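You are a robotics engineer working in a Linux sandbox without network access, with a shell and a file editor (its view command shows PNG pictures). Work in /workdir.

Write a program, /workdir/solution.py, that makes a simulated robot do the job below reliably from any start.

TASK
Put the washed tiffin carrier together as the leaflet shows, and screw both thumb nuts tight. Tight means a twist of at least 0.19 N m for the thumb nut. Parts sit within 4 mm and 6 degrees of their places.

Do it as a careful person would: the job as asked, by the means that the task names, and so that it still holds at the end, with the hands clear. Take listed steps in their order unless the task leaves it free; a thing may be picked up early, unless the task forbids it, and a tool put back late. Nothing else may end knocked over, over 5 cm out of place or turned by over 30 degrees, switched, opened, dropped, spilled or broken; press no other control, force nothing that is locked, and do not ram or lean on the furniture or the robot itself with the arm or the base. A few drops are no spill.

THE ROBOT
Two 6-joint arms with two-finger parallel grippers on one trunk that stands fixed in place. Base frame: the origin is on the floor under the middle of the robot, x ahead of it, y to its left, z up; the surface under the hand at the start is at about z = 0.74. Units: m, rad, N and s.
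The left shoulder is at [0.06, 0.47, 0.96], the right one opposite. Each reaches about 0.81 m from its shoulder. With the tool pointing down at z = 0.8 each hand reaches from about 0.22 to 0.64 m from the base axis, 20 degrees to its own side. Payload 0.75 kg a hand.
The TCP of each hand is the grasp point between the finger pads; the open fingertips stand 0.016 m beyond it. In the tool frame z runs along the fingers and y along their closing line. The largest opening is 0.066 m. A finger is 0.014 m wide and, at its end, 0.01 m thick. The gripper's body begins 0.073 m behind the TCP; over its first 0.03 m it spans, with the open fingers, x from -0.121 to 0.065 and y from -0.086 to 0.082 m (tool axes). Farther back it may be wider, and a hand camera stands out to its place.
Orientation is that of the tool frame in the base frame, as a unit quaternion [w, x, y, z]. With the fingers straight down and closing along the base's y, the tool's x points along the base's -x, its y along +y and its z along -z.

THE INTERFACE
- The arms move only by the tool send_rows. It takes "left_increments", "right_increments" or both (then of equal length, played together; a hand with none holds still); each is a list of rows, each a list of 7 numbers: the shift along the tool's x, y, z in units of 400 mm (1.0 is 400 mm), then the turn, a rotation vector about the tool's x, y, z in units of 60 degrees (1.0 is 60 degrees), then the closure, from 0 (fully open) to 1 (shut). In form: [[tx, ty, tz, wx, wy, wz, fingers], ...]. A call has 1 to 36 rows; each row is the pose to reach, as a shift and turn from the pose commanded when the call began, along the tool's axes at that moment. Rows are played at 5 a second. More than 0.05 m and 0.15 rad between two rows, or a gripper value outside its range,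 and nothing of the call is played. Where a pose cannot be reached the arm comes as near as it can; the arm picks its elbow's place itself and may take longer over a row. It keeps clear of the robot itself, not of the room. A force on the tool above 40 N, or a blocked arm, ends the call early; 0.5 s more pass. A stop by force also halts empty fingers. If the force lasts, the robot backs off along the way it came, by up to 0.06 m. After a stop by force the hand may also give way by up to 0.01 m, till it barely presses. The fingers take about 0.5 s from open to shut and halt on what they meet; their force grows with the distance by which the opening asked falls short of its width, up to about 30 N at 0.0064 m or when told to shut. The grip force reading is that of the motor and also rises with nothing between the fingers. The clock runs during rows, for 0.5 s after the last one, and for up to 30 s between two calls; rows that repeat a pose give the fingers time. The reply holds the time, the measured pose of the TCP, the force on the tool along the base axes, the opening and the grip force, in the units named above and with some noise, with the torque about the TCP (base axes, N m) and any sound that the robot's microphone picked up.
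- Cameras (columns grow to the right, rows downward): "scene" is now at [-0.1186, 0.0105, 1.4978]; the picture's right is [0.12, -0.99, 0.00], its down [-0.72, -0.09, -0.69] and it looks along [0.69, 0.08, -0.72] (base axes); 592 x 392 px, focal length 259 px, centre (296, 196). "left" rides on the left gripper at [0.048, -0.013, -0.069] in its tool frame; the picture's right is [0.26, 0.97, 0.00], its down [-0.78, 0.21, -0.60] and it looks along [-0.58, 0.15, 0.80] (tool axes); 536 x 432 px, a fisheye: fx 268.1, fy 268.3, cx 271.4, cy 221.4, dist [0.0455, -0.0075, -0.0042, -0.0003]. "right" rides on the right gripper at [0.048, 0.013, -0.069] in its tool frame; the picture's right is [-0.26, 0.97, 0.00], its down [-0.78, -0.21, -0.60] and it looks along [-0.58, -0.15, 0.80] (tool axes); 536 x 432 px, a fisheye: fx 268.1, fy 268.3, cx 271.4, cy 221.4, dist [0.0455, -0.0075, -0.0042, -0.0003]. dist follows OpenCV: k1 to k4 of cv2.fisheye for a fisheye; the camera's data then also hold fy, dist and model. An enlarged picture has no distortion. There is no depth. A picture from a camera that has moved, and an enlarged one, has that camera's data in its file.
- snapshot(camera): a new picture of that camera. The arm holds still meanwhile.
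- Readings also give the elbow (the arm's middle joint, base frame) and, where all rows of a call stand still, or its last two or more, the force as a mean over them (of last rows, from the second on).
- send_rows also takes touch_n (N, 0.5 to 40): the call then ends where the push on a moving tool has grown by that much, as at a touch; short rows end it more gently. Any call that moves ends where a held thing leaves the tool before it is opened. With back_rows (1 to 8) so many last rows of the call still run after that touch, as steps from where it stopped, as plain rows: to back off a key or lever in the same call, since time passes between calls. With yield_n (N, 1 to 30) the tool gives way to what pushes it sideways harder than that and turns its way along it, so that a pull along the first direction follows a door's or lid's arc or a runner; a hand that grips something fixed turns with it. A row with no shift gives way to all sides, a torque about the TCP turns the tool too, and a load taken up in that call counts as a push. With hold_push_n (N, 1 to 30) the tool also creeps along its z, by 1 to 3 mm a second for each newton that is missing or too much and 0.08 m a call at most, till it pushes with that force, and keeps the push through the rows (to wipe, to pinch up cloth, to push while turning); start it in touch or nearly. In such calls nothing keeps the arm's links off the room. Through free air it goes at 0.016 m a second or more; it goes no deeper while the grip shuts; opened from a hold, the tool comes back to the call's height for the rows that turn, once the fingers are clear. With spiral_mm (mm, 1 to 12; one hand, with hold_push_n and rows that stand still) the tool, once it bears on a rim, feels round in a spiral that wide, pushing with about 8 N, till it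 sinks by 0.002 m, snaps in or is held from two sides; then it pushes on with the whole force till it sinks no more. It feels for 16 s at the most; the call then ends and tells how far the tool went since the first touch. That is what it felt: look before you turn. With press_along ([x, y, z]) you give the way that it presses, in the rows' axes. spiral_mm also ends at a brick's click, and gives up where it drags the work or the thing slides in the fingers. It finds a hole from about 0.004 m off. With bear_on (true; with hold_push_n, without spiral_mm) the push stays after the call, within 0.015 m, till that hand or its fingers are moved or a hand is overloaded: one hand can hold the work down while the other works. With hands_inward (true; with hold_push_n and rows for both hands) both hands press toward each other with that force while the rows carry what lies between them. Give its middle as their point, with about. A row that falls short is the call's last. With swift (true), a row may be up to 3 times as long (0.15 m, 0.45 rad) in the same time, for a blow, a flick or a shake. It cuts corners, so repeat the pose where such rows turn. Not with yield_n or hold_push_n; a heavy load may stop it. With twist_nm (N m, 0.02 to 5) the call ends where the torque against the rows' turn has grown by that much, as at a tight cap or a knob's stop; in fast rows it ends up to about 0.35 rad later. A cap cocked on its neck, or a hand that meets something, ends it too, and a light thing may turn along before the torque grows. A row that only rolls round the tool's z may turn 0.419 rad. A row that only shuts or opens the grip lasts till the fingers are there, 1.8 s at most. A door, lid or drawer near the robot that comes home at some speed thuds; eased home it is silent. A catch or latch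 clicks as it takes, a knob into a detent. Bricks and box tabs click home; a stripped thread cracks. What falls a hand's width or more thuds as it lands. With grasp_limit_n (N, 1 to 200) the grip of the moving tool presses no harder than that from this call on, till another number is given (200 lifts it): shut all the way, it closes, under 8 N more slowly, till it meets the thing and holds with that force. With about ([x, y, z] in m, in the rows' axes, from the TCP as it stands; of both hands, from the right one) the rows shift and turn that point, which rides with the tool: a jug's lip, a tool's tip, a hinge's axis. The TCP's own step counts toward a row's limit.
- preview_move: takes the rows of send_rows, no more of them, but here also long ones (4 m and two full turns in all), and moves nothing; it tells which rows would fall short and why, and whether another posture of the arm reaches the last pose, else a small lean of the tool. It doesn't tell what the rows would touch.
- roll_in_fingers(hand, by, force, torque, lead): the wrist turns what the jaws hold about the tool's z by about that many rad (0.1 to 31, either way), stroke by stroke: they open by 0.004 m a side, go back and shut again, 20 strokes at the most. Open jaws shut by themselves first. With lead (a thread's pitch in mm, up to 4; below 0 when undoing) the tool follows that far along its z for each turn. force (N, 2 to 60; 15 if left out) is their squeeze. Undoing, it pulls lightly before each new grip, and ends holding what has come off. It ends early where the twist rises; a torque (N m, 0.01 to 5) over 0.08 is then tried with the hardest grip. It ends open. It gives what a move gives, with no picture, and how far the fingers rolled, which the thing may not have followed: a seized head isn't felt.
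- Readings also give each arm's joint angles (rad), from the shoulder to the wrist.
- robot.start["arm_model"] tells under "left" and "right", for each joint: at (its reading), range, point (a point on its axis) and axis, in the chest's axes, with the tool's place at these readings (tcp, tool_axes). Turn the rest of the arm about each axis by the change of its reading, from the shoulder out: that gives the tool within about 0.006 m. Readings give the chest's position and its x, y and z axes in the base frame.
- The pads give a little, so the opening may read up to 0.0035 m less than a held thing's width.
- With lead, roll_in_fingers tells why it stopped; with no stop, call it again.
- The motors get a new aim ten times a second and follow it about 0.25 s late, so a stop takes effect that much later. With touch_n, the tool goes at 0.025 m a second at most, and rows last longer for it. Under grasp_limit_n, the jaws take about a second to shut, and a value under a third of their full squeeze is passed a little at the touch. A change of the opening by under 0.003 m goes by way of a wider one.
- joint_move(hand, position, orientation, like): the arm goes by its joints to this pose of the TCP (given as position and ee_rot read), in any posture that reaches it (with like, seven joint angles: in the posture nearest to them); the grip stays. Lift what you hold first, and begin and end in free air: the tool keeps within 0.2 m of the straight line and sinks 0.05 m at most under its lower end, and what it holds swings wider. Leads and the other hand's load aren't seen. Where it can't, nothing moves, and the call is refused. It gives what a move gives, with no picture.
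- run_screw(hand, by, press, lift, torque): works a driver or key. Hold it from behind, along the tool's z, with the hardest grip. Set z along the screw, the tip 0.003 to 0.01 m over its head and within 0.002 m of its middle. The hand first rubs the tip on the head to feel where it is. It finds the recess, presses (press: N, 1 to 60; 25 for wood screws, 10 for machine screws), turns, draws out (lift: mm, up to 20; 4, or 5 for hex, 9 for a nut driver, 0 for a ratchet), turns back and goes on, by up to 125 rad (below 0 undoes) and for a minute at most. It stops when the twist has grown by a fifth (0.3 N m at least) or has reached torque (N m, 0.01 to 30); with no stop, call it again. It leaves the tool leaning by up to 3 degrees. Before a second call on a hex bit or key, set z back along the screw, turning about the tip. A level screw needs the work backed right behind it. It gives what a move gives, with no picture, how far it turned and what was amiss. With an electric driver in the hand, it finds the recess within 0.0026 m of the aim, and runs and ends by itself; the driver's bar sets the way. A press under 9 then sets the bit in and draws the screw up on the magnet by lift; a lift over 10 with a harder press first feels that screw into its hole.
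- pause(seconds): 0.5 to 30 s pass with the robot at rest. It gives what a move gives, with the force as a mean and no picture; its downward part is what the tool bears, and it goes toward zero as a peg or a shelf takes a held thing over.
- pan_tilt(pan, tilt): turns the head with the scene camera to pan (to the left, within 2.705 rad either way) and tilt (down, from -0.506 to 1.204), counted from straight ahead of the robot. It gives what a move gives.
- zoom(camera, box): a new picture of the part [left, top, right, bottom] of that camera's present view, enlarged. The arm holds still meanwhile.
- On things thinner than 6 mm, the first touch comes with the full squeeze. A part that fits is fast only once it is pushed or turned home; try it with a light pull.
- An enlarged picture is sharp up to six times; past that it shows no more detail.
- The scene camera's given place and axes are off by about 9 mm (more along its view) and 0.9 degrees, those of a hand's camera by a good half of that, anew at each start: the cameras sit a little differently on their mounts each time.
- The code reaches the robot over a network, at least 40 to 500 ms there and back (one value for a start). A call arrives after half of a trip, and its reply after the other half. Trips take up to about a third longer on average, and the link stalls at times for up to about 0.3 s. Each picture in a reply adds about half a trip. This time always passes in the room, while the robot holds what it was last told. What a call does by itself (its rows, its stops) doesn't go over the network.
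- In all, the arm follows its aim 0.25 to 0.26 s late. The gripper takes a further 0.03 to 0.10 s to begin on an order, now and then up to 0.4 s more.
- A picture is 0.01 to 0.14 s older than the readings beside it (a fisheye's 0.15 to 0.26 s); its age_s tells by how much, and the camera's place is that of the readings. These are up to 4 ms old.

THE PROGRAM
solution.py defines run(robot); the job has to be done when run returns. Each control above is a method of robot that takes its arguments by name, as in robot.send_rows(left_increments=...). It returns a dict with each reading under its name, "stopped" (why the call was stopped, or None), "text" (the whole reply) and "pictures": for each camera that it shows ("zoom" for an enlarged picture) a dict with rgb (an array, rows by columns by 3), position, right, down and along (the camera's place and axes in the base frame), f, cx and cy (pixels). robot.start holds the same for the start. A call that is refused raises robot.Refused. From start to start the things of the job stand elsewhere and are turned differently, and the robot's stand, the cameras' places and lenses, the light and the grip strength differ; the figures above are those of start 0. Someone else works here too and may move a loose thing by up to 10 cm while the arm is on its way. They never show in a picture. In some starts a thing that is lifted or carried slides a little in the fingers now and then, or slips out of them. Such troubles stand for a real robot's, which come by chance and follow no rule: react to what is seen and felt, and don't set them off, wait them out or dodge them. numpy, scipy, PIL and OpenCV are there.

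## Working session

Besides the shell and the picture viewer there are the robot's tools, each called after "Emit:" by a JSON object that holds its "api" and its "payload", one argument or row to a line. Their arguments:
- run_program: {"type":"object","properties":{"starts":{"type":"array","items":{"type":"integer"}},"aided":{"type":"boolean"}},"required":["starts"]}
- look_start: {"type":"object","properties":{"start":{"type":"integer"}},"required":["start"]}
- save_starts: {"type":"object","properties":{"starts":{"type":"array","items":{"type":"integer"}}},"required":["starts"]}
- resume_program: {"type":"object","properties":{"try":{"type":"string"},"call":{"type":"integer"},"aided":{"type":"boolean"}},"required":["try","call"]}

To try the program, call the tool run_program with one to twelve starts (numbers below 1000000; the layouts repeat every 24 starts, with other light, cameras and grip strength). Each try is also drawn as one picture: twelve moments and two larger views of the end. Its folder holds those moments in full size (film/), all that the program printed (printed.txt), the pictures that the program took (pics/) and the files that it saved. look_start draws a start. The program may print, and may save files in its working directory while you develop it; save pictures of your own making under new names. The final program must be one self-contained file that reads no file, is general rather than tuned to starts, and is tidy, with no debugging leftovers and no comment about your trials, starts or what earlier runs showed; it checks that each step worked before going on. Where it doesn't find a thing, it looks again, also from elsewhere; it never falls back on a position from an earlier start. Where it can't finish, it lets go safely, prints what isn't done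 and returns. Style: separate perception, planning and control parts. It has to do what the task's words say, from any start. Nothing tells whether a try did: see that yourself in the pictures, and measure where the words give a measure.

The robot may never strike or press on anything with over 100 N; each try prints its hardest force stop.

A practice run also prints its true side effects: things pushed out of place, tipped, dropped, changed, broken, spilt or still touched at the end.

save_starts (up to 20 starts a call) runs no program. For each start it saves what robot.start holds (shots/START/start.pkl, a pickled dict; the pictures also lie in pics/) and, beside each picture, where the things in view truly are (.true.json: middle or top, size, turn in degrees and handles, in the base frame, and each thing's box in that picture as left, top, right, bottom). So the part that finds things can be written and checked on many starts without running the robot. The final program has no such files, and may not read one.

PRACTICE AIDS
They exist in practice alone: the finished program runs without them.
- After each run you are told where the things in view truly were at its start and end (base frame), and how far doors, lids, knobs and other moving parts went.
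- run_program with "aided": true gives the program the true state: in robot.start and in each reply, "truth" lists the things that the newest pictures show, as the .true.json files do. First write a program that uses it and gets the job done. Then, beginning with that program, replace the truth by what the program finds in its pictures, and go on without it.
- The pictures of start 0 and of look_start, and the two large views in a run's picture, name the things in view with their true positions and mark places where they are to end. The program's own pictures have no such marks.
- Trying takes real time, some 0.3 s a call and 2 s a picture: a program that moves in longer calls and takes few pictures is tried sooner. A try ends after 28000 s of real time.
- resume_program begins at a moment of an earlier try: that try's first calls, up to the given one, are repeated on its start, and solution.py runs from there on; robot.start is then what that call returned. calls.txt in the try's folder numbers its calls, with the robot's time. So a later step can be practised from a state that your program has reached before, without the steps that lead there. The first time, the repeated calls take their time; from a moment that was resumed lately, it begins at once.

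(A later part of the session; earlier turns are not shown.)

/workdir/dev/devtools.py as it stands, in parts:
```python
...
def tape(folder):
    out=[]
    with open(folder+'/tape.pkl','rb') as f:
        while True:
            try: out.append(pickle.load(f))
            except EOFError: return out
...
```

```bash
cd /workdir; cat dev/p8_planner.py
```

```text
from p7_eyes import *  #DEV
from collections import namedtuple
from scipy.sparse.csgraph import dijkstra

# ======================================================================================
# Planning: how to hold each part, where the frame should stand, and which way the arms go.
# ======================================================================================

DOWN = np.diag([-1.0, 1.0, -1.0])       # the fingers straight down
BACK_OFF, LIFT = 0.065, 0.04            # from where the hand comes to a part, and how far it first lifts it
OVER_NUT = 0.04                         # from where it comes to a nut on its rod
STEADY_LEAN = 35 * DEG                  # of the hand that steadies the carrier by one nut
RISKY = 4.0                             # what a pose costs that leaves the arm or the hand hardly any room
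Grasps = namedtuple("Grasps", "poses openings costs")
Transfer = namedtuple("Transfer", "arm grasp opening goal seats cost")


def pinches(contact, closing, leans, opening, cost=0.0, rolls=(0,), beyond=6 * MM, way=-EZ):
    """Grasps that come this way to one spot, which lies beyond the TCP.

    They lean about the closing line and roll about the line across it.
    """
    found = []
    for lean in np.array(leans) * DEG:
        for roll in np.array(rolls) * DEG:
            rolled = rot(cross(way, closing) * roll)
            along = rolled @ rot(closing * lean) @ way
            for sign in (1, -1):
                place = pose(contact - beyond * along, axes_from(sign * rolled @ closing, along))
                found.append((place, opening, cost + 0.8 * min(lean ** 2, 0.7) + roll ** 2))
    return found


@lru_cache(None)
def grasps_for(kind):
    """The tool's poses in the part's frame, without those in which the open hand would touch the part."""
    leans, around = (0, 12, -12, 24, -24, 36, -36, 48, -48, 58, -58), np.arange(0, 180, 15) * DEG
    if kind is TIN:
        sets = [pinches(side * 59 * MM * heading(turn) + mm(0, 0, z), heading(turn), some, 28 * MM, cost + 0.8 * np.cos(turn) ** 2)
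                for z, some, cost in ((37, leans[:7], 0), (43, leans[7:9], 0.6))
                for turn in np.arange(30, 151, 15) * DEG for side in (1, -1)]
    elif kind is LID:
        sets = [pinches(mm(0, 0, 24.5), heading(turn), leans, 46 * MM) for turn in around[::2]]
    elif kind is NUT:
        sets = [pinches(EZ * (NUT_MIDDLE + rise), heading(turn), np.unique(np.outer(some, (1, -1))), 44 * MM, 200 * rise,
                        beyond=NUT_GRIP - NUT_MIDDLE)
                for rise, some in ((0, (0, 15, 30, 45, 56, 67, 90, 120)), (3.5 * MM, (40, 56))) for turn in around[::2]]
    elif kind is HANDLE:
        sets = [pinches(EZ * BAR_Z, EY, leans[:7], 38 * MM, rolls=(0, 15, -15, 30, -30, 45, -45))]
        sets += [pinches(mm(x * end, 4 * side, z), closing, range(-45, 46, 15), 20 * MM, 0.4, beyond=8 * MM, way=-side * EY)
                 for x, z, closing in ((35.3, 25, EX), (35.3, 38, EX), (60, 1.5, EZ)) for end in (1, -1) for side in (1, -1)]
    else:
        sets = [pinches(mm(end * 74.1, 0, 157), EX, leans, 32 * MM) for end in (1, -1)]
    usable = [(place, opening, cost) for place, opening, cost in sum(sets, [])
              if hand_shape(round(opening / MM), 0).distance(apply(inverse(place), kind.shape.skin)) > 1.5 * MM]
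    return Grasps(*map(np.array, zip(*usable)))


def backed_off(tool, distance=BACK_OFF):
    return tool @ pose(-EZ * distance)


def seat_poses(scene, part):
    """The poses, all equally good, in which the part sits in its place."""
    turns = np.arange(0, 360, 180 if part.kind in (TIN, HANDLE) else 15) * DEG
    return scene.frame.pose @ part.seat @ about_z(turns)


def clearing_lift(scene, place):
    """How far a part in this place is lifted before it is carried off; in the frame that is above the rods."""
    below_top = scene.frame.pose[2, 3] + ROD_TOP - place[2, 3]
    return below_top + 14 * MM if scene.over_frame(place) and below_top > -4 * MM else LIFT


def nut_grasp(side, height, lean=0.0):
    """The tool on a nut on its rod, in the frame's axes: its camera toward the handle, its wrist leaning away."""
    along = rot(EY * side * lean) @ -EZ
    contact = np.array([side * ROD_X, 0, height + NUT_GRIP - 6 * MM - 3 * MM * np.sin(lean)])
    return pose(contact - 6 * MM * along, axes_from(side * EY, along))


def parking(arm):
    return pose((0.33, 0.62 * arm.side, 1.03), DOWN)


def lookouts(arm):
    """Poses high over the table, from which the hand's camera sees what the head does not."""
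    return [pose((x, arm.side * y, 1.02), rot(EZ * arm.side * turn * DEG) @ DOWN)
            for x, y, turn in ((0.33, 0.3, -30), (0.36, 0.14, -80), (0.3, 0.12, -140), (0.3, 0.3, -140),
                               (0.4, 0.15, 0), (0.4, 0.3, 70), (0.45, 0.25, -50))]


class Obstacles:
    """Tells how much room things have among the given solids and over the table."""

    def __init__(self, scene, solids):
        self.scene = scene
        self.clouds = [apply(solid.pose, solid.shape.skin) for solid in solids]
        self.boxes = np.array([(cloud.min(0), cloud.max(0)) for cloud in self.clouds])

    def gap(self, things, enough=0.03, table=True):
        least = enough
        for thing in things:
            skin = apply(thing.pose, thing.shape.skin)
            low, high = skin.min(0) - enough, skin.max(0) + enough
            if table and low[2] < TABLE_TOP + BOARD_SIZE[2]:
                least = min(least, self.scene.headroom(skin))
            for k in np.flatnonzero((self.boxes[:, 0] < high).all(1) & (self.boxes[:, 1] > low).all(1)):
                near = self.clouds[k][((self.clouds[k] > low) & (self.clouds[k] < high)).all(1)]
                least = min(least, thing.shape.distance(apply(inverse(thing.pose), near)))
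            if least < 0:
                break
        return least


def reach_costs(arm, tools):
    """What it costs to bring the tool to each pose: more near the arm's limits, and infinite beyond them."""
    room = arm.linkage.room(arm.linkage.joints(tools))
    hopeful = (room > -0.3) & (tools[..., 2, 2] < -0.25)
    room[~hopeful] = -1
    if hopeful.any():
        room[hopeful] = arm.linkage.room(arm.joints_for(tools[hopeful]))
    return np.where(room > 0.04, 4 * np.maximum(0.6 - room, 0) ** 2 + RISKY * (room < 0.12), np.inf)


class Planner:
    def __init__(self, scene, arms):
        self.scene, self.arms = scene, arms
        self.failed = []        # arms and grasps with which the part now at hand did not get to its place

    def other(self, arm):
        return self.arms[arm is self.arms[0]]

    def arm_for(self, nut):
        """The arm on whose side the nut's rod stands."""
        return self.arms[int(nut.seat[0, 3] * self.scene.frame.pose[1, 0] < 0)]

    def nut_tool(self, nut, lean=0.0):
        return self.scene.frame.pose @ nut_grasp(np.sign(nut.seat[0, 3]), nut.seat[2, 3], lean)

    def gaps(self, arm, enough):
        """A function that tells how much room the arm and its load have in a posture."""
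        obstacles = Obstacles(self.scene, self.scene.solids(arm.held) + self.other(arm).solids())

        def gap(q):
            things = arm.solids(q)
            load = [Node(things[0].pose @ arm.in_hand, arm.held.shape)] if arm.held else []
            return min(obstacles.gap(things + load, enough), arm.trunk_room(q) + 5 * MM)
        return gap

    def route(self, arm, goal):
        """Postures that lead from the present one to the goal posture, clear of everything."""
        for margin in (0.02, 0.008):
            if arm.linkage.room(goal) > 0 and (path := self._route(arm, goal, margin)) is not None:
                return path
        raise Trouble(f"there is no clear way for the {arm.name} arm")

    def _route(self, arm, goal, margin):
        start, gap = arm.joints, self.gaps(arm, margin)
        stops = [start, goal]
        for q in (start, goal, (start + goal) / 2):
            tool = arm.linkage.tool(q)
            inward = -heading(q[0])
            stops += [arm.linkage.joints(shifted(tool, EZ * up + inward * back))
                      for up in (0.04, 0.08, 0.13, 0.19, 0.26) for back in (0, 0.05, 0.12)]
        stops = np.array(stops[:2] + [q for q in stops[2:] if arm.linkage.room(q) > 0.08 and gap(q) > 0.95 * margin])
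        tools = arm.linkage.tool(stops)
        lengths = (np.linalg.norm(tools[:, None, :3, 3] - tools[:, :3, 3], axis=-1) +
                   0.08 * np.abs(stops[:, None] - stops).max(-1) + 0.02)
        end_gaps, cleared = np.array([gap(start), gap(goal)]), set()

        def is_clear(a, b):
            shares = np.linspace(0, 1, int(lengths[a, b] / 0.012) + 2)[1:-1]
            for share in np.random.default_rng(0).permutation(shares):
                q = stops[a] + share * (stops[b] - stops[a])
                from_ends = np.linalg.norm(arm.linkage.tool(q)[:3, 3] - tools[:2, :3, 3], axis=1)
                if gap(q) < min(0.95 * margin, *(end_gaps - 2 * MM + 0.12 * from_ends)):
                    return False
            return True

        while True:
            distance, previous = dijkstra(lengths, indices=0, return_predecessors=True)
            if np.isinf(distance[1]) or end_gaps[1] < 0:
                return None
            chain = [1]
            while chain[0]:
                chain.insert(0, previous[chain[0]])
            for leg in set(zip(chain, chain[1:])) - cleared:
                if not is_clear(*leg):
                    lengths[leg] = lengths[leg[::-1]] = np.inf
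                    break
                cleared.add(leg)
            else:
                return stops[chain[1:]]

    def watching_pose(self, arm, targets):
        """A pose on the idle hand's own side from which its camera sees the targets, which lie near the rods' tops."""
        middle, poses, eyes, costs = targets.mean(0), [], [], []
        for bearing, rise, distance, dip in grid(np.arange(20, 161, 10) * DEG, np.array([10, 20, 30]) * DEG, (0.23, 0.27, 0.31),
                                                 np.array([40, 50, 60, 70]) * DEG, 0, 0)[:, :4]:
            outward = heading(arm.side * bearing)
            eyes.append(middle + distance * (outward * np.cos(rise) + EZ * np.sin(rise)))
            rotation = axes_from(cross(outward, EZ), -EZ * np.cos(dip) - outward * np.sin(dip))
            poses.append(pose(eyes[-1] - rotation @ arm.mount[:3, 3], rotation))
            off_axis = np.arccos(unit(rotation @ (-0.25, 0, 1)) @ unit(middle - eyes[-1]))
            costs.append(8 * off_axis ** 2 + 3 * distance + rise + 0.6 * abs(outward @ self.scene.frame.pose[:3, 0]))
        screens = self.scene.solids(self.scene.frame, *self.scene.nuts, self.other(arm).held) + self.other(arm).solids()
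        probes = (targets[:, None] + 8 * MM * np.r_[np.eye(3)[:2], -np.eye(3)[:2]]).reshape(-1, 3)
        costs = costs + reach_costs(arm, np.array(poses))
        for k in np.flatnonzero(np.isfinite(costs)):
            costs[k] += 3 * hidden_by(screens, eyes[k], probes).mean()
        obstacles = Obstacles(self.scene, self.scene.solids() + self.other(arm).solids())
        for k in np.argsort(costs)[:np.isfinite(costs).sum()]:
            if obstacles.gap(arm.solids(arm.joints_for(poses[k])), 0.05) > 0.045:
                print('   watch', k, costs[k].round(2), (eyes[k] - middle).round(2))  #DEV
                return poses[k]
        raise Trouble(f"the {arm.name} hand finds no place to watch from")

    def viewpoint(self, nut):
        """The arm, and the pose for its tool, to have a close look at a loose nut."""
        grasps, obstacles = grasps_for(NUT), Obstacles(self.scene, self.scene.solids())
        tools = backed_off(pose(nut.pose[:3, 3]) @ grasps.poses, BACK_OFF + 0.02)
        costs = np.array([reach_costs(arm, tools) + grasps.costs for arm in self.arms])
        for k in np.argsort(costs, None)[:np.isfinite(costs).sum()]:
            arm, tool = self.arms[k // len(tools)], tools[k % len(tools)]
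            if obstacles.gap(arm.solids(arm.joints_for(tool))) > 0.02 and not self._screened(arm, tool, nut):
                return arm, tool
        raise Trouble("no hand can get near the nut")

    def stopovers(self, part, solids=None):
        """Poses in which the part can be put down, with room for a hand round it: for either arm and for both."""
        spots = spots_between((0.2, -0.4), (0.56, 0.4), 0.02)
        margins = self.scene.board_margin(spots)
        beside = np.minimum(-margins, self.scene.table_margin(spots)) > part.shape.radius + 0.01
        spots = spots[(margins > min(part.shape.radius + 0.005, 0.045)) | beside]
        spots[:, 2] = self.scene.level(spots)
        cloud = np.concatenate([apply(solid.pose, solid.shape.skin[::3]) for solid in solids or self.scene.solids(part)])
        keep_off = min(part.shape.radius, 0.065) + np.clip(cloud[:, 2] - TABLE_TOP - 0.04, 0, 0.06)
        room = np.array([(np.linalg.norm(cloud[:, :2] - spot[:2], axis=1) - keep_off).min() for spot in spots])
        reaches = [np.linalg.norm(spots[:, :2] - arm.linkage.shoulder[:2], axis=1) for arm in self.arms]
        chosen = np.zeros((0, 3))
        for reach in [np.max(reaches, 0), *reaches] * 3:
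            free = (room > -0.015) & (np.linalg.norm(spots[:, None] - chosen, axis=-1) > 0.06).all(1)
            if free.any():
                chosen = np.r_[chosen, spots[free][[np.argmin((np.maximum(reach - 0.48, 0) - np.minimum(room, 0.05))[free])]]]
        return shifted(part.kind.stances(30 * DEG, True), chosen[:, None]).reshape(-1, 4, 4)

    def seating_cost(self, part):
        transfer = self.try_transfer(part, seat_poses(self.scene, part), seats=True, most_stops=0)
        return transfer.cost if transfer else np.inf

    def share_rods(self):
        """Gives the loose nuts the free rods to which they are most easily brought."""
        nuts, rods = self.scene.nuts, pose([(side * ROD_X, 0, THREAD_START) for side in (1, -1)])

        def cost(nut, rod):
            if nut.seated or nut.pose is None:
                return 100 * (nut.seated and nut.seat[0, 3] != rod[0, 3])
            nut.seat = rod
            return min(self.seating_cost(nut), 4 + tilt_of(nut.pose) + norm((self.scene.frame.pose @ rod - nut.pose)[:2, 3]))

        for nut, rod in zip(nuts, min(rods, rods[::-1], key=lambda order: sum(map(cost, nuts, order)))):
            if not nut.seated:
                nut.seat = rod

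    def waiting_places(self, part, station):
        """Where the part had better wait, if it would be hard to get at beside a stack on that station."""
        scene, present = self.scene, [Node(solid.pose, solid.shape) for solid in self.scene.solids(part)]
        with scene.foreseen(station, part):
            if (as_it_lies := self.seating_cost(part)) < 1.1:
                return []
            places, costs = self.stopovers(part, present + scene.solids(part)), []
            places, alike = places[places[:, 2, 2] > 0.9], 12 if part.kind.round else 1
            for part.pose in places[::alike]:
                costs += [self.seating_cost(part)] * alike
        places = places[np.less(costs, min(as_it_lies - 0.5, min(costs, default=0) + 0.3))]
        transfer = len(places) and self.try_transfer(part, places)
        return places if transfer and transfer.cost < as_it_lies else []

    def try_transfer(self, *arguments, **options):
        try:
            return self.transfer(*arguments, **options)
        except Trouble:
            return None

    def transfer(self, part, goals, seats=False, most_stops=2):
        """The first transfer on the cheapest way of the part to any of the goals, directly or by way of the table.

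        A part that is in a hand begins its way as it is held. Grasps that have failed on it are shunned.
        """
        grasps, holders = grasps_for(part.kind), [arm for arm in self.arms if arm.held is part]
        for arm in holders:
            held = (inverse(arm.in_hand), arm.opening + 0.018, 0.0)
            grasps = Grasps(*(np.concatenate([[one], others]) for one, others in zip(held, grasps)))
        obstacles = Obstacles(self.scene, self.scene.solids(part))
        places = np.concatenate([[part.pose], goals, self.stopovers(part) if most_stops else goals[:0]])
        lifts = np.array([clearing_lift(self.scene, place) if part.kind is not FRAME else LIFT for place in places])
        tools, ends = places[:, None] @ grasps.poses, slice(1, 1 + len(goals))
        for arm in holders:
            tools[:, 0] = self.off_the_table(arm, tools[:, 0])
        costs = np.full((2,) + tools.shape[:2], np.inf)
        costs[:, :ends.stop] = self._hold_costs(tools[:ends.stop], lifts[:ends.stop]) + grasps.costs / 2
        tested, found = np.zeros(costs.shape, bool), []
        if seats and part.kind is NUT:
            costs[:, ends] += 0.3 * np.linalg.norm(rotvec(tools[ends] @ inverse(self.nut_tool(part))), axis=-1)
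        for arm, grasp in self.failed:
            costs[self.arms.index(arm), 0] += 0.7 * (np.abs(grasps.poses - grasp).max((1, 2)) < 0.3)
        for arm in holders:
            hold = self.arms.index(arm), 0, 0
            costs[:, 0], costs[hold], tested[hold] = np.inf, 0.0, True
        for stops in range(most_stops + 1):
            if stops == 1:
                lying = 0.3 * (places[ends.stop:, 2:3, 2] < 0.9)
                costs[:, ends.stop:] = self._hold_costs(tools[ends.stop:], lifts[ends.stop:]) + grasps.costs / 2 + lying
            for _ in range(600 if found else 3000):
                legs = cheapest_legs(costs, len(goals), stops)
                holds = [(arm, place, grasp) for arm, grasp, *both in legs for place in both]
                doubtful = [hold for hold in holds if not tested[hold]]
                if not doubtful:
                    break
                arm, place, grasp = doubtful[0]
                alike = np.abs(tools[..., :3, :] - tools[place, grasp, :3]).max((2, 3)) < 1e-6
                alike &= ~tested[arm] & np.isfinite(costs[arm])
                tested[arm] |= alike
                costs[arm, alike] += self._crowding(self.arms[arm], obstacles, Node(places[place], part.shape), tools[place, grasp],
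                                                    grasps.openings[grasp], lifts[place], place > len(goals) * seats)
            if legs and not doubtful:
                arm, grasp, _, place = legs[0]
                print('   plan', part.name, legs, [round(float(costs[hold]), 2) for hold in holds], tested.sum())  #DEV
                found.append(Transfer(self.arms[arm], grasps.poses[grasp], grasps.openings[grasp], places[place],
                                      seats and not stops, sum(costs[hold] for hold in holds)))
                if max(costs[hold] for hold in holds) < RISKY:
                    break
        if not found:
            raise Trouble(f"no hand can bring the {part.name} to its place")
        return min(found, key=lambda transfer: transfer.cost)

    def off_the_table(self, arm, tools):
        """The poses, raised a little where the fingers would touch the table as they let go."""
        corners = np.swapaxes(tools[..., :3, :3] @ arm.hand(arm.opening + 0.018).corners.T + tools[..., :3, 3:], -1, -2)
        return shifted(tools, EZ * np.clip(1.5 * MM - self.scene.headroom(corners), 0, 8 * MM)[..., None])

    def _hold_costs(self, tools, lifts):
        """By arm, place and grasp, as far as reach and the table allow."""
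        lowest = (tools[..., 2, :3] @ hand_shape(40, 0).corners.T).min(-1) + tools[..., 2, 3]
        usable = lowest > self.scene.level(tools[..., :3, 3], -0.02) + 0.8 * MM
        raised = shifted(tools, lifts[:, None, None] * EZ)
        costs = np.full((2,) + usable.shape, np.inf)
        for table, arm in zip(costs, self.arms):
            table[usable] = np.max([reach_costs(arm, poses[usable]) for poses in (tools, raised, backed_off(tools))], 0)
        return costs + 0.8 * (1 + tools[..., 2, 2])

    def _crowding(self, arm, obstacles, thing, tool, opening, lift, is_stopover):
        """What it costs that the hand comes near other things as it takes the thing there or leaves it."""
        tools = [backed_off(tool, share * BACK_OFF) for share in (0, 0.3, 0.6, 1)]
        tools += [shifted(tool, EZ * lift * share) for share in (0.25, 0.5, 0.75, 1)]
        if self.scene.headroom(apply(tool, arm.hand(opening).skin)) < 0.8 * MM:
            return np.inf
        postures = arm.joints_for(np.array(tools))
        gap = min(obstacles.gap(arm.solids(postures, opening), 0.015, table=False), arm.trunk_room(postures, opening))
        if is_stopover:
            coming_down = [Node(shifted(thing.pose, EZ * lift * share), thing.shape) for share in (0, 0.5, 1)]
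            gap = min(gap, obstacles.gap(coming_down, 0.015, table=False) - 5 * MM)
        if gap < MM:
            return np.inf
        return (0.015 - gap) * 60 + RISKY * (gap < 3 * MM) + 2 * self._screened(arm, backed_off(tool), thing)

    def _screened(self, arm, tool, thing):
        """The share of a thing that the trunk hides from the camera of a hand in this pose."""
        eye = (tool @ arm.mount)[:3, 3] - EX * 8 * MM
        return hidden_by([self.scene.trunk], eye, apply(thing.pose, thing.shape.skin[::20])).mean()

    def stations(self):
        """Poses for the frame, the best first, in which each arm can work at the rod on its side."""
        frame = self.scene.frame
        steps = grid(span(0.2, 0.008), span(0.3, 0.0125), 0, 0, 0, span(90 * DEG, 10 * DEG))
        places = nudged(upright(*frame.pose[:2, 3], TABLE_TOP + BOARD_SIZE[2], yaw_of(frame.pose)), steps)
        margins = np.min([self.scene.board_margin(places[:, :3] @ (x, 0, 0, 1)) for x in (ROD_X, -ROD_X)], 0)
        usable = (margins > 0.025) & (np.abs(places[:, 1, 0]) > np.cos(25 * DEG)) & (np.abs(places[:, 1, 3]) < 0.15)
        steps, places, margins = steps[usable], places[usable], margins[usable]
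        costs = (steps.any(1) * 0.5 + 1.5 * np.linalg.norm(steps[:, :2], axis=1) + 0.2 * np.abs(steps[:, 5]) +
                 1.5 * places[:, 0, 0] ** 2 + 10 * np.maximum(0.33 - places[:, 0, 3], 0) + 25 * np.maximum(0.07 - margins, 0))
        for arm in self.arms:
            facing = np.where(places[:, 1:2, :1] * arm.side > 0, places, places @ upright(0, 0, 0, np.pi))
            tools = [backed_off(nut_grasp(1, THREAD_START, lean), OVER_NUT) for lean in (0, STEADY_LEAN)]
            reach = reach_costs(arm, facing[:, None] @ tools).max(1)
            costs += reach + 5 * np.maximum(reach - 0.4, 0)
        for part in self.scene.parts:
            if part is not frame and part.pose is not None:
                crowding = 12 * (0.16 - np.linalg.norm(places[:, :2, 3] - part.pose[:2, 3], axis=1))
                costs += crowding.clip(0, 0.3 if part.kind is NUT else None)
        obstacles = Obstacles(self.scene, self.scene.solids(frame, *self.scene.nuts))
        for k in np.argsort(costs)[:np.isfinite(costs).sum()]:
            if not steps[k].any() or obstacles.gap([Node(places[k], frame.shape)], table=False) > 0.012:
                print('   station', places[k][:2, 3].round(3), steps[k].round(3), costs[k].round(2))  #DEV
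                yield places[k]


def cheapest_legs(costs, goals, stopovers):
    """Legs (arm, grasp, from, to) from place 0 to one of the next goals places, through so many of the rest."""
    number = np.arange(costs.shape[1])
    totals, stages = np.where(number == 0, 0.0, np.inf), []
    for allowed in [number > goals] * stopovers + [(number > 0) & (number <= goals)]:
        taken = costs + totals[:, None]
        brought = costs + taken.min(1, keepdims=True)
        totals = np.where(allowed, brought.min((0, 2)), np.inf)
        stages.append((taken, brought))
    legs, place = [], int(totals.argmin())
    for taken, brought in reversed(stages) if np.isfinite(totals[place]) else ():
        arm, grasp = divmod(int(brought[:, place].argmin()), costs.shape[2])
        end, place = place, int(taken[arm, :, grasp].argmin())
        legs.insert(0, (arm, grasp, place, end))
    return legs
```

```bash
cd /workdir/dev; cat turns.py; echo ------; cat hts.py; echo ------; cat det.py; echo -----; cat ramp.py; grep -l roll_in ../runs/*/calls.txt | head; ls ../runs | tail -40 | tr '\n' ' '; df -h /workdir | tail -1
```

```text
import sys,numpy as np, devtools as D
for run in sys.argv[1:]:
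    T=D.tape('/workdir/runs/'+run); st={}
    for i,(n,a,r) in enumerate(T):
        tr=r.get('truth') or []
        fr=[t for t in tr if t['name']=='carrier frame']
        if not fr: continue
        fr=fr[0]
        for t in tr:
            if t['name']=='thumb nut' and 0.92<t['centre'][2]<0.9345 and np.hypot(*(np.array(t['centre'][:2])-fr['centre'][:2]))<0.08:
                side='L' if t['centre'][1]>fr['centre'][1] else 'R'; yaw=t['yaw']-fr['yaw']
                s=st.setdefault(side,dict(yaw=yaw,total=0,marks=[],z=None))
                d=-((yaw-s['yaw']+330)%360-330); s['total']+=d; s['yaw']=yaw
                z=(round(t['centre'][2]*1000)+round(t['foot_top_z'][0]*1000)+8.5)/2
                if z!=s['z']: s['marks'].append((i,z-900,round(s['total']/360,2))); s['z']=z
    for k,s in st.items(): print(run,k,'total %.2f'%(s['total']/360),' '.join('%d:%.2f@%.2f'%m for m in s['marks'] if m[1]<28.3)[:230])
------
import sys,numpy as np, devtools as D
for run in sys.argv[1:]:
    T=D.tape('/workdir/runs/'+run); last=None; st={}; print('##',run); n_out=0
    for i,(n,a,r) in enumerate(T):
        tr=r.get('truth') or []
        fr=[t for t in tr if t['name']=='carrier frame']
        if not fr: continue
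        fr=fr[0]
        for t in tr:
            if t['name']=='thumb nut' and 0.92<t['centre'][2]<0.9345 and np.hypot(*(np.array(t['centre'][:2])-fr['centre'][:2]))<0.08:
                side='L' if t['centre'][1]>fr['centre'][1] else 'R'; yaw=t['yaw']-fr['yaw']
                s=st.setdefault(side,dict(yaw=yaw,total=0)); s['total']+=-((yaw-s['yaw']+330)%360-330); s['yaw']=yaw
        if len(st)<2 or n=='send_rows' or min(s['total'] for s in st.values())<1500: continue
        on=[t for t in tr if np.hypot(*(np.array(t['centre'][:2])-fr['centre'][:2]))<0.08 and 'board' not in t['name']]
        on.sort(key=lambda t:(t['name']=='thumb nut',t['centre'][2] if t['name']!='thumb nut' else -t['centre'][1]))
        s=' '.join('%s%d/%d/%d'%(t['name'].split()[-1][0],round(t['foot_top_z'][0]*1000)-750,round(t['centre'][2]*1000)-750,round(t['foot_top_z'][1]*1000)-750) for t in on)
        key=(s,round(st['L']['total']/36),round(st['R']['total']/36))
        if key!=last: print('#%d L%.2f R%.2f'%(i,st['L']['total']/360,st['R']['total']/360),s)
        last=key
------
import sys,numpy as np, devtools as D
from scipy.spatial.transform import Rotation
run=sys.argv[1]; T=D.tape('/workdir/runs/'+run); lo,hi=int(sys.argv[2]),int(sys.argv[3])
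w=lambda a:(a+180)%360-180
for i in range(lo,min(hi,len(T))):
    n,a,r=T[i]
    if n!='send_rows': continue
    h='left' if 'left_increments' in a else 'right'; rows=a[h+'_increments']
    if rows[-1][6]<0.95 and not r['stopped']: continue
    tr=r['truth']; fr=[t for t in tr if t['name']=='carrier frame'][0]
    w_,x,y,z=r[h+'_ee_rot']; R=Rotation.from_quat([x,y,z,w_]).as_matrix(); tw=-R[:,2]@r[h+'_wrist_torque']
    s='#%d %s roll%4.0f tw %.2f op %.1f F%s fr %d t%d z%d|'%(i,h[0],rows[-1][5]*60,tw,r[h+'_gripper_width']*1000,np.round(r[h+'_force']).astype(int),fr['yaw'],fr['tilt'],fr['centre'][2]*1000)
    c,sn=np.cos(np.radians(fr['yaw'])),np.sin(np.radians(fr['yaw']))
    for t in sorted(tr,key=lambda t:(t['name'],round(t['centre'][2],2),-t['centre'][1])):
        if t['name'] in('thumb nut','carrying handle','tin lid'):
            d=(np.array(t['centre'])-fr['centre'])*1000
            s+=' %s(%d,%d,%d)%d/%d'%(t['name'].split()[-1][0],round(c*d[0]+sn*d[1]),round(-sn*d[0]+c*d[1]),round(d[2]),w(t['yaw']-fr['yaw']),t['tilt'])
    print(s,'STOP' if r['stopped'] else '')
-----
import sys,numpy as np, devtools as D
from scipy.spatial.transform import Rotation
import cv2
runs=sys.argv[1:]; ims=[]
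for run in runs:
    T=D.tape('/workdir/runs/'+run); st={}; P={'L':[],'R':[]}
    for i,(n,a,r) in enumerate(T):
        tr=r.get('truth') or []
        fr=[t for t in tr if t['name']=='carrier frame']
        if not fr: continue
        fr=fr[0]
        for t in tr:
            if t['name']=='thumb nut' and 0.92<t['centre'][2]<0.9345 and np.hypot(*(np.array(t['centre'][:2])-fr['centre'][:2]))<0.08:
                side='L' if t['centre'][1]>fr['centre'][1] else 'R'; yaw=t['yaw']-fr['yaw']; h='left' if side=='L' else 'right'
                s=st.setdefault(side,dict(yaw=yaw,total=0))
                s['total']+=-((yaw-s['yaw']+330)%360-330); s['yaw']=yaw
                if n=='send_rows' and h+'_increments' in a and a[h+'_increments'][-1][6]>0.95 and abs(a[h+'_increments'][-1][5])>0.01:
                    w,x,y,z=r[h+'_ee_rot']; tw=-Rotation.from_quat([x,y,z,w]).as_matrix()[:,2]@r[h+'_wrist_torque']
                    P[side].append((s['total']/360,tw,i))
    im=np.full((170,1300,3),255,np.uint8); X=lambda t:int((t-4.7)*480)+20; Y=lambda v:int(160-v*260)
    for t in np.arange(4.8,7.4,.2): cv2.line(im,(X(t),0),(X(t),160),(225,)*3); cv2.putText(im,'%.1f'%t,(X(t)-10,169),0,.35,(0,0,0))
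    for v in np.arange(0,.6,.1): cv2.line(im,(20,Y(v)),(1300,Y(v)),(225,)*3); cv2.putText(im,'%.1f'%v,(0,Y(v)+3),0,.33,(0,0,0))
    for j,(k,c) in enumerate((('L',(0,0,255)),('R',(255,0,0)))):
        p=[(X(a),Y(b)) for a,b,_ in P[k]]
        for q in p: cv2.circle(im,q,2,c,-1)
        if p: cv2.polylines(im,[np.array(p)],0,c); cv2.putText(im,'%s %s from #%d'%(run,k,P[k][0][2]),(120,14+14*j),0,.4,c)
    ims.append(im)
cv2.imwrite('/workdir/tmp/ramp.png',np.vstack(ims))
../runs/018_start0/calls.txt
023_start0 024_start0 025_start0 026_start24 026_start26 026_start30 026_start39 027_start0 027_start1 027_start2 027_start3 028_start0 028_start1 029_start0 029_start1 029_start2 030_start0 030_start3 031_start25 031_start31 031_start35 031_start37 031_start48 031_start50 031_start54 031_start63 032_start75 032_start76 032_start77 032_start80 032_start81 032_start82 032_start84 032_start86 032_start88 032_start89 032_start90 032_start95 033_start0 033_start3 /dev/vda        252G   12G   70G  15% /
```

```bash
cd /workdir/dev; cat p3_parts.py; python - <<'E'
import devtools as D
T=D.tape('../runs/032_start82')
for n,a,r in T[::-1]:
    if r.get('truth') and len(r['truth'])>5:
        for t in r['truth']: print(t)
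        break
print(T[-30][2]['text'][:1500])
E
```

```text
from p2_vision import *  #DEV

# ======================================================================================
# Perception 2: the shapes of the carrier's parts, of the furniture and of the hands.
# A part's frame lies in the middle of its underside, with x through its two holes.
# ======================================================================================

ROD_X, ROD_TOP, BASE_TOP = 74.1 * MM, 181 * MM, 5 * MM
RIM_TOP, LUG_LOW, TIN_PITCH = 54.3 * MM, 40 * MM, 50 * MM
LID_TOP, KNOB_TOP = 9 * MM, 32 * MM
FOOT_TOP, BAR_Z = 3 * MM, 61.7 * MM
NUT_TOP, NUT_MIDDLE, NUT_RADIUS, NUT_GRIP = 17 * MM, 11.5 * MM, 12.7 * MM, 23 * MM
THREAD_START, THREAD_PITCH = 175 * MM, 1 * MM
BOARD_SIZE = np.array([0.36, 0.66, 0.01])
TABLE_TOP, TRUNK_FRONT, TRUNK_TOP = 0.74, 0.15, 0.89
LEAFLET_FACE = np.array([(-0.0965, 0.21, 0.009), (-0.0965, -0.21, 0.009), (0.056, -0.21, 0.265), (0.056, 0.21, 0.265)])
FINGER_TIP, WIDEST = 17 * MM, 66 * MM


def mm(*values):
    return np.array(values, float) * MM


def base_shape():
    shape = Shape()
    shape.circle(EZ * BASE_TOP, 63.9 * MM)
    shape.cylinder((0, 0), 63.4 * MM, 0, 4.7 * MM)
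    return shape


def frame_shape():
    shape = base_shape()
    for k in (1, -1):
        rod = EX * k * ROD_X
        shape.path([mm(k * 64, 11, 5), mm(k * 84, 11, 5), mm(k * 84, -11, 5), mm(k * 64, -11, 5)])
        shape.limb(rod + mm(0, 0, 8), rod + mm(0, 0, 164), 2.65 * MM)
        shape.limb(rod + mm(0, 0, 166), rod + mm(0, 0, 180), 3.0 * MM, weight=3)
        shape.circle(rod + EZ * ROD_TOP, 2.3 * MM, weight=2)
        shape.cylinder(rod[:2], 2.4 * MM, 0, ROD_TOP - 0.5 * MM)
        shape.box(mm(k * 64, -10.6, 0), mm(k * 83.6, 10.6, 4.6))
    return shape


def tin_shape():
    shape = Shape()
    shape.circle(EZ * RIM_TOP, 57.05 * MM, shade=-1)
    shape.circle(EZ * RIM_TOP, 60.85 * MM, shade=1, weight=0.5)
    shape.limb(mm(0, 0, 8), mm(0, 0, 40), 60.25 * MM)
    for z in (19.3, 25.3):
        for k in (1, -1):
            shape.circle(mm(0, 0, z - 1.3 * k), 60.25 * MM, shade=k, weight=0.5, side=EZ)
    shape.cylinder((0, 0), 58.8 * MM, 3 * MM, 53.5 * MM, lid=False)
    for k in (1, -1):
        lug = EX * k * ROD_X + mm(0, 0, 43.9)
        shape.circle(lug, 4.5 * MM, weight=3)
        shape.circle(lug, 9 * MM, weight=3, arc=np.arccos(k) + np.array([-2.4, 2.4]))
        shape.cylinder(lug[:2], 8.6 * MM, LUG_LOW + 2.5 * MM, 43.4 * MM)
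    return shape


def lid_shape():
    shape = Shape()
    shape.circle(EZ * LID_TOP, 61 * MM, shade=-1)
    for z in (18, 30.3):
        shape.circle(mm(0, 0, z), 11.85 * MM, shade=CONTOUR, weight=2)
    shape.limb(mm(0, 0, 18), mm(0, 0, 30), 11.85 * MM, shade=1, weight=2)
    shape.cylinder((0, 0), 11.4 * MM, LID_TOP, 30 * MM)
    shape.cylinder((0, 0), 60.5 * MM, 5.5 * MM, LID_TOP - 0.4 * MM)
    return shape


def handle_shape():
    shape = Shape()
    for k in (1, -1):
        shape.path([mm(k * 38, 13, 3), mm(k * 86, 13, 3), mm(k * 86, -13, 3), mm(k * 38, -13, 3)])
        shape.circle(EX * k * ROD_X + EZ * FOOT_TOP, 4.05 * MM, weight=2)
        shape.path([mm(k * 36.5, 13, 4), mm(k * 36.5, 13, 72), mm(k * 36.5, -13, 72), mm(k * 36.5, -13, 4)], weight=0.6)
        shape.path([mm(k * 34.2, 13, 4), mm(k * 34.2, 13, 72), mm(k * 34.2, -13, 72), mm(k * 34.2, -13, 4)], weight=0.6)
        shape.box(mm(k * 34.5, -12.7, 0), mm(k * 36.2, 12.7, 71.7))
        shape.box(mm(k * 36.2, -12.7, 0), mm(k * 85.7, 12.7, 2.7))
    shape.limb(mm(-33, 0, 0) + EZ * BAR_Z, mm(33, 0, 0) + EZ * BAR_Z, 7.7 * MM, shade=1, weight=2)
    shape.hull([mm(x, 7.3 * np.cos(a), 7.3 * np.sin(a)) + EZ * BAR_Z for x in (34, -34) for a in np.arange(12) * 30 * DEG])
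    return shape


def nut_shape():
    shape = Shape(spacing=0.6 * MM, mesh=4 * MM)
    for z in (5.5, 16.7):
        shape.circle(mm(0, 0, z), NUT_RADIUS, shade=CONTOUR)
    shape.limb(mm(0, 0, 6), mm(0, 0, 16), NUT_RADIUS + 0.2 * MM, shade=1)
    shape.circle(EZ * NUT_TOP, 3.3 * MM, shade=1, weight=3)
    shape.circle(mm(0, 0, 0), 3.3 * MM, shade=1)
    shape.circle(mm(0, 0, 0.2), 7.5 * MM, shade=CONTOUR)
    shape.limb(mm(0, 0, 0.5), mm(0, 0, 5), 7.5 * MM, shade=1)
    shape.cylinder((0, 0), 12.2 * MM, 5.8 * MM, 16.6 * MM)
    shape.cylinder((0, 0), 7.1 * MM, 0.4 * MM, 5.8 * MM)
    return shape


def board_shape():
    """The board's frame lies in the middle of its top."""
    shape = Shape(spacing=3 * MM, mesh=0.1)
    shape.path([BOARD_SIZE * (x, y, 0) / 2 for x, y in ((1, 1), (-1, 1), (-1, -1), (1, -1), (1, 1))])
    shape.box(BOARD_SIZE * (-0.49, -0.49, -1), BOARD_SIZE * (0.49, 0.49, -0.1))
    return shape


def leaflet_shape():
    shape = Shape(spacing=3 * MM, mesh=20 * MM)
    middle = LEAFLET_FACE.mean(0)
    for a, b in zip(LEAFLET_FACE, np.roll(LEAFLET_FACE, 1, 0)):
        shape.line(a, b, side=unit(middle - (a + b) / 2), shade=1)
    inset = LEAFLET_FACE * (1, 0.99, 0.99) + mm(2, 0, 0)
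    shape.hull(np.r_[inset, [mm(x, y, 0) for x in (-94, 96) for y in (208, -208)]])
    return shape


def trunk_shape():
    shape = Shape(spacing=3 * MM, mesh=20 * MM)
    shape.line((TRUNK_FRONT, -0.35, TRUNK_TOP), (TRUNK_FRONT, 0.35, TRUNK_TOP))
    shape.box((0.08, -0.56, 0.72), (TRUNK_FRONT, 0.56, TRUNK_TOP))
    return shape


class Kind:
    """A sort of part. Its rests are the poses in which it lies still on a level spot at the origin,
    each with the turn after which it looks the same again (0 if it is round). It is sought by its mark."""

    def __init__(self, name, mass, shape, *rests, mark=None):
        self.name, self.mass, self.shape, self.rests, self.mark = name, mass, shape, rests, mark or shape
        self.round = not rests[0][1]

    def stances(self, step, spin=False):
        """The rests at all the turns that look different; with spin, a round rest is turned too."""
        return np.concatenate([about_z(np.arange(0, (period or (2 * np.pi if spin else step)) - 1e-6, step)) @ rest
                               for rest, period in self.rests])


def on_side(angle, height, shift):
    return pose((0, shift, height), rot(EX * angle))


FRAME = Kind("frame", 0.35, frame_shape(), (pose(), np.pi), mark=base_shape())
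TIN = Kind("tin", 0.12, tin_shape(), (pose(), np.pi))
LID = Kind("lid", 0.06, lid_shape(), (pose(), 0))
HANDLE = Kind("handle", 0.06, handle_shape(), (pose(), np.pi), (on_side(90 * DEG, 13 * MM, 30 * MM), 2 * np.pi))
NUT = Kind("nut", 0.01, nut_shape(), (pose(), 0), (on_side(45 * DEG, 5.3 * MM, 8 * MM), 2 * np.pi),
           (on_side(90 * DEG, NUT_RADIUS, 11 * MM), 2 * np.pi))


@lru_cache(None)
def finger_edges(opening_mm):
    """The fingers' outline as the camera on the same hand sees it."""
    shape = Shape()
    tip_out, tip_in, root_out, root_in = mm(6.35, 2, 17.15), mm(-3.4, -0.1, 17.15), mm(14.4, 19.75, -23), mm(-25.2, 6, -43)
    for k in (1, -1):
        on = lambda p: (p + mm(0, opening_mm / 2, 0)) * (1, k, 1)
        shape.line(on(tip_out), on(0.1 * tip_out + 0.9 * root_out), side=k * EY, shade=1)
        shape.line(on(tip_in), on(root_in), side=-k * EY, shade=1)
        shape.line(on(tip_out * (1, 0, 1)), on(tip_in), side=-k * EY, shade=1)
    return shape


@lru_cache(None)
def hand_shape(opening_mm, side, camera=True):
    """The gripper in the tool frame; side is +1 for the left hand and -1 for the right one."""
    shape = Shape(mesh=12 * MM)
    finger = [(7, -0.5, 18), (-4.5, -0.5, 18), (7, 3, 18), (-4.5, 3, 18), (17, 22, -28), (-20, 22, -28),
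              (-31, 4, -55), (-31, 30, -55), (22, 4, -50), (22, 28, -50), (-31, 4, -74), (-31, 30, -74), (18, 30, -74)]
    for k in (1, -1):
        shape.hull([mm(x, k * (y + opening_mm / 2), z) for x, y, z in finger])
    shape.box(mm(-36, -86, -100), mm(26, 86, -73))
    shape.box(mm(-40, -38, -150), mm(34, 38, -100))
    shape.box(mm(-121, -22, -140), mm(-36, 22, -73))
    shape.box(mm(-26, -34, -225), mm(26, 34, -150))
    if camera:
        shape.box(mm(26, -13 * side - 15, -100), mm(66, -13 * side + 15, -64))
    return shape


def link_shape():
    """The upper arm or the forearm, along z from the elbow."""
    shape = Shape(mesh=25 * MM)
    shape.cylinder((0, 0), 0.042, -0.03, 0.32)
    return shape


LINK = link_shape()
{'name': 'carrier frame', 'centre': [0.367, -0.033, 0.841], 'size': [0.168, 0.128, 0.181], 'yaw': -90.0, 'tilt': 0, 'foot_top_z': [0.75, 0.931]}
{'name': 'food tin', 'centre': [0.368, -0.033, 0.783], 'size': [0.166, 0.121, 0.055], 'yaw': 90.0, 'tilt': 0, 'foot_top_z': [0.756, 0.811]}
{'name': 'food tin', 'centre': [0.367, -0.033, 0.833], 'size': [0.166, 0.121, 0.055], 'yaw': -89.0, 'tilt': 0, 'foot_top_z': [0.806, 0.861]}
{'name': 'food tin', 'centre': [0.368, -0.033, 0.883], 'size': [0.166, 0.121, 0.055], 'yaw': 91.0, 'tilt': 0, 'foot_top_z': [0.856, 0.911]}
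{'name': 'tin lid', 'centre': [0.369, -0.032, 0.921], 'size': [0.122, 0.122, 0.032], 'yaw': -155.0, 'tilt': 0, 'foot_top_z': [0.905, 0.937]}
{'name': 'carrying handle', 'centre': [0.367, -0.033, 0.951], 'size': [0.172, 0.026, 0.072], 'yaw': 90.0, 'tilt': 0, 'foot_top_z': [0.915, 0.987]}
{'name': 'thumb nut', 'centre': [0.367, 0.041, 0.927], 'size': [0.026, 0.026, 0.017], 'yaw': 55.0, 'tilt': 0, 'foot_top_z': [0.919, 0.936]}
{'name': 'thumb nut', 'centre': [0.367, -0.107, 0.927], 'size': [0.026, 0.026, 0.017], 'yaw': -150.0, 'tilt': 0, 'foot_top_z': [0.919, 0.936]}
{'name': 'brown draining board', 'centre': [0.406, -0.126, 0.745], 'size': [0.66, 0.36, 0.01], 'yaw': -90.0, 'tilt': 0, 'foot_top_z': [0.74, 0.75]}
{'name': 'tiffin carrier leaflet', 'centre': [0.757, -0.002, 0.873], 'size': [0.42, 0.193, 0.265], 'yaw': -93.0, 'tilt': 0, 'foot_top_z': [0.74, 1.005]}
time_s: 1549.3
left_position: [0.37, 0.0459, 0.9415]
left_ee_rot: [-0.222, -0.659, 0.683, -0.223]
left_force: [-0.1, -1.4, 0.5]
left_wrist_torque: [0.0, -0.02, 0.04]
left_gripper_width: 0.0254
left_finger_force: 6.6
left_joint angles: [0.773, 0.356, 0.0, 1.621, 0.648, 0.801, 1.934]
left_elbow: [0.1719, 0.3576, 1.2196]
right_position: [0.3629, -0.1095, 0.9409]
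right_ee_rot: [-0.023, 0.713, 0.7, -0.002]
right_force: [2.5, 3.8, 1.0]
right_wrist_torque: [-0.03, 0.05, 0.0]
right_gripper_width: 0.0398
right_finger_force: 0.1
right_joint angles: [0.852, 0.428, 0.0, 1.372, 0.049, 1.344, 2.428]
right_elbow: [0.1775, -0.3356, 1.2078]
right joints allow a turn about the tool's z of: [0.524, -5.411]
chest position: [0.0001, -0.0, 0.96]
chest axes: [[1.0, 0.0, 0.0], [0.0, 1.0, 0.0], [0.0, 0.0, 1.0]]
head pan, tilt: [0.0, 0.85]
```

```bash
cd /workdir/dev; grep -n roll_in ../runs/018_start0/calls.txt; python - <<'E'
import devtools as D
T=D.tape('../runs/018_start0')
for i,(n,a,r) in enumerate(T):
    if n=='roll_in_fingers':
        print(i,a); print([l for l in r['text'].split('\n') if not l.startswith(('left_','right_','chest','head'))], T[i-1][2].get('time_s'))
        print([ (t['centre'],t['yaw'],t['tilt']) for t in r.get('truth',[]) if t['name'] in('thumb nut','carrier frame')])
E
python ramp.py 032_start75 032_start76 032_start80 032_start82 032_start89 032_start95 032_start77 033_start0
```

```text
255:255 749.6 s roll_in_fingers
36 {'hand': 'left', 'by': 3.0, 'lead': 1.0}
['time_s: 749.6', 'fingers rolled: 3.002', 'strokes: 2'] None
[([0.369, 0.033, 0.841], -91.0, 0), ([0.248, -0.093, 0.758], 86.0, 0), ([0.368, 0.107, 0.934], 147.0, 21)]
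```

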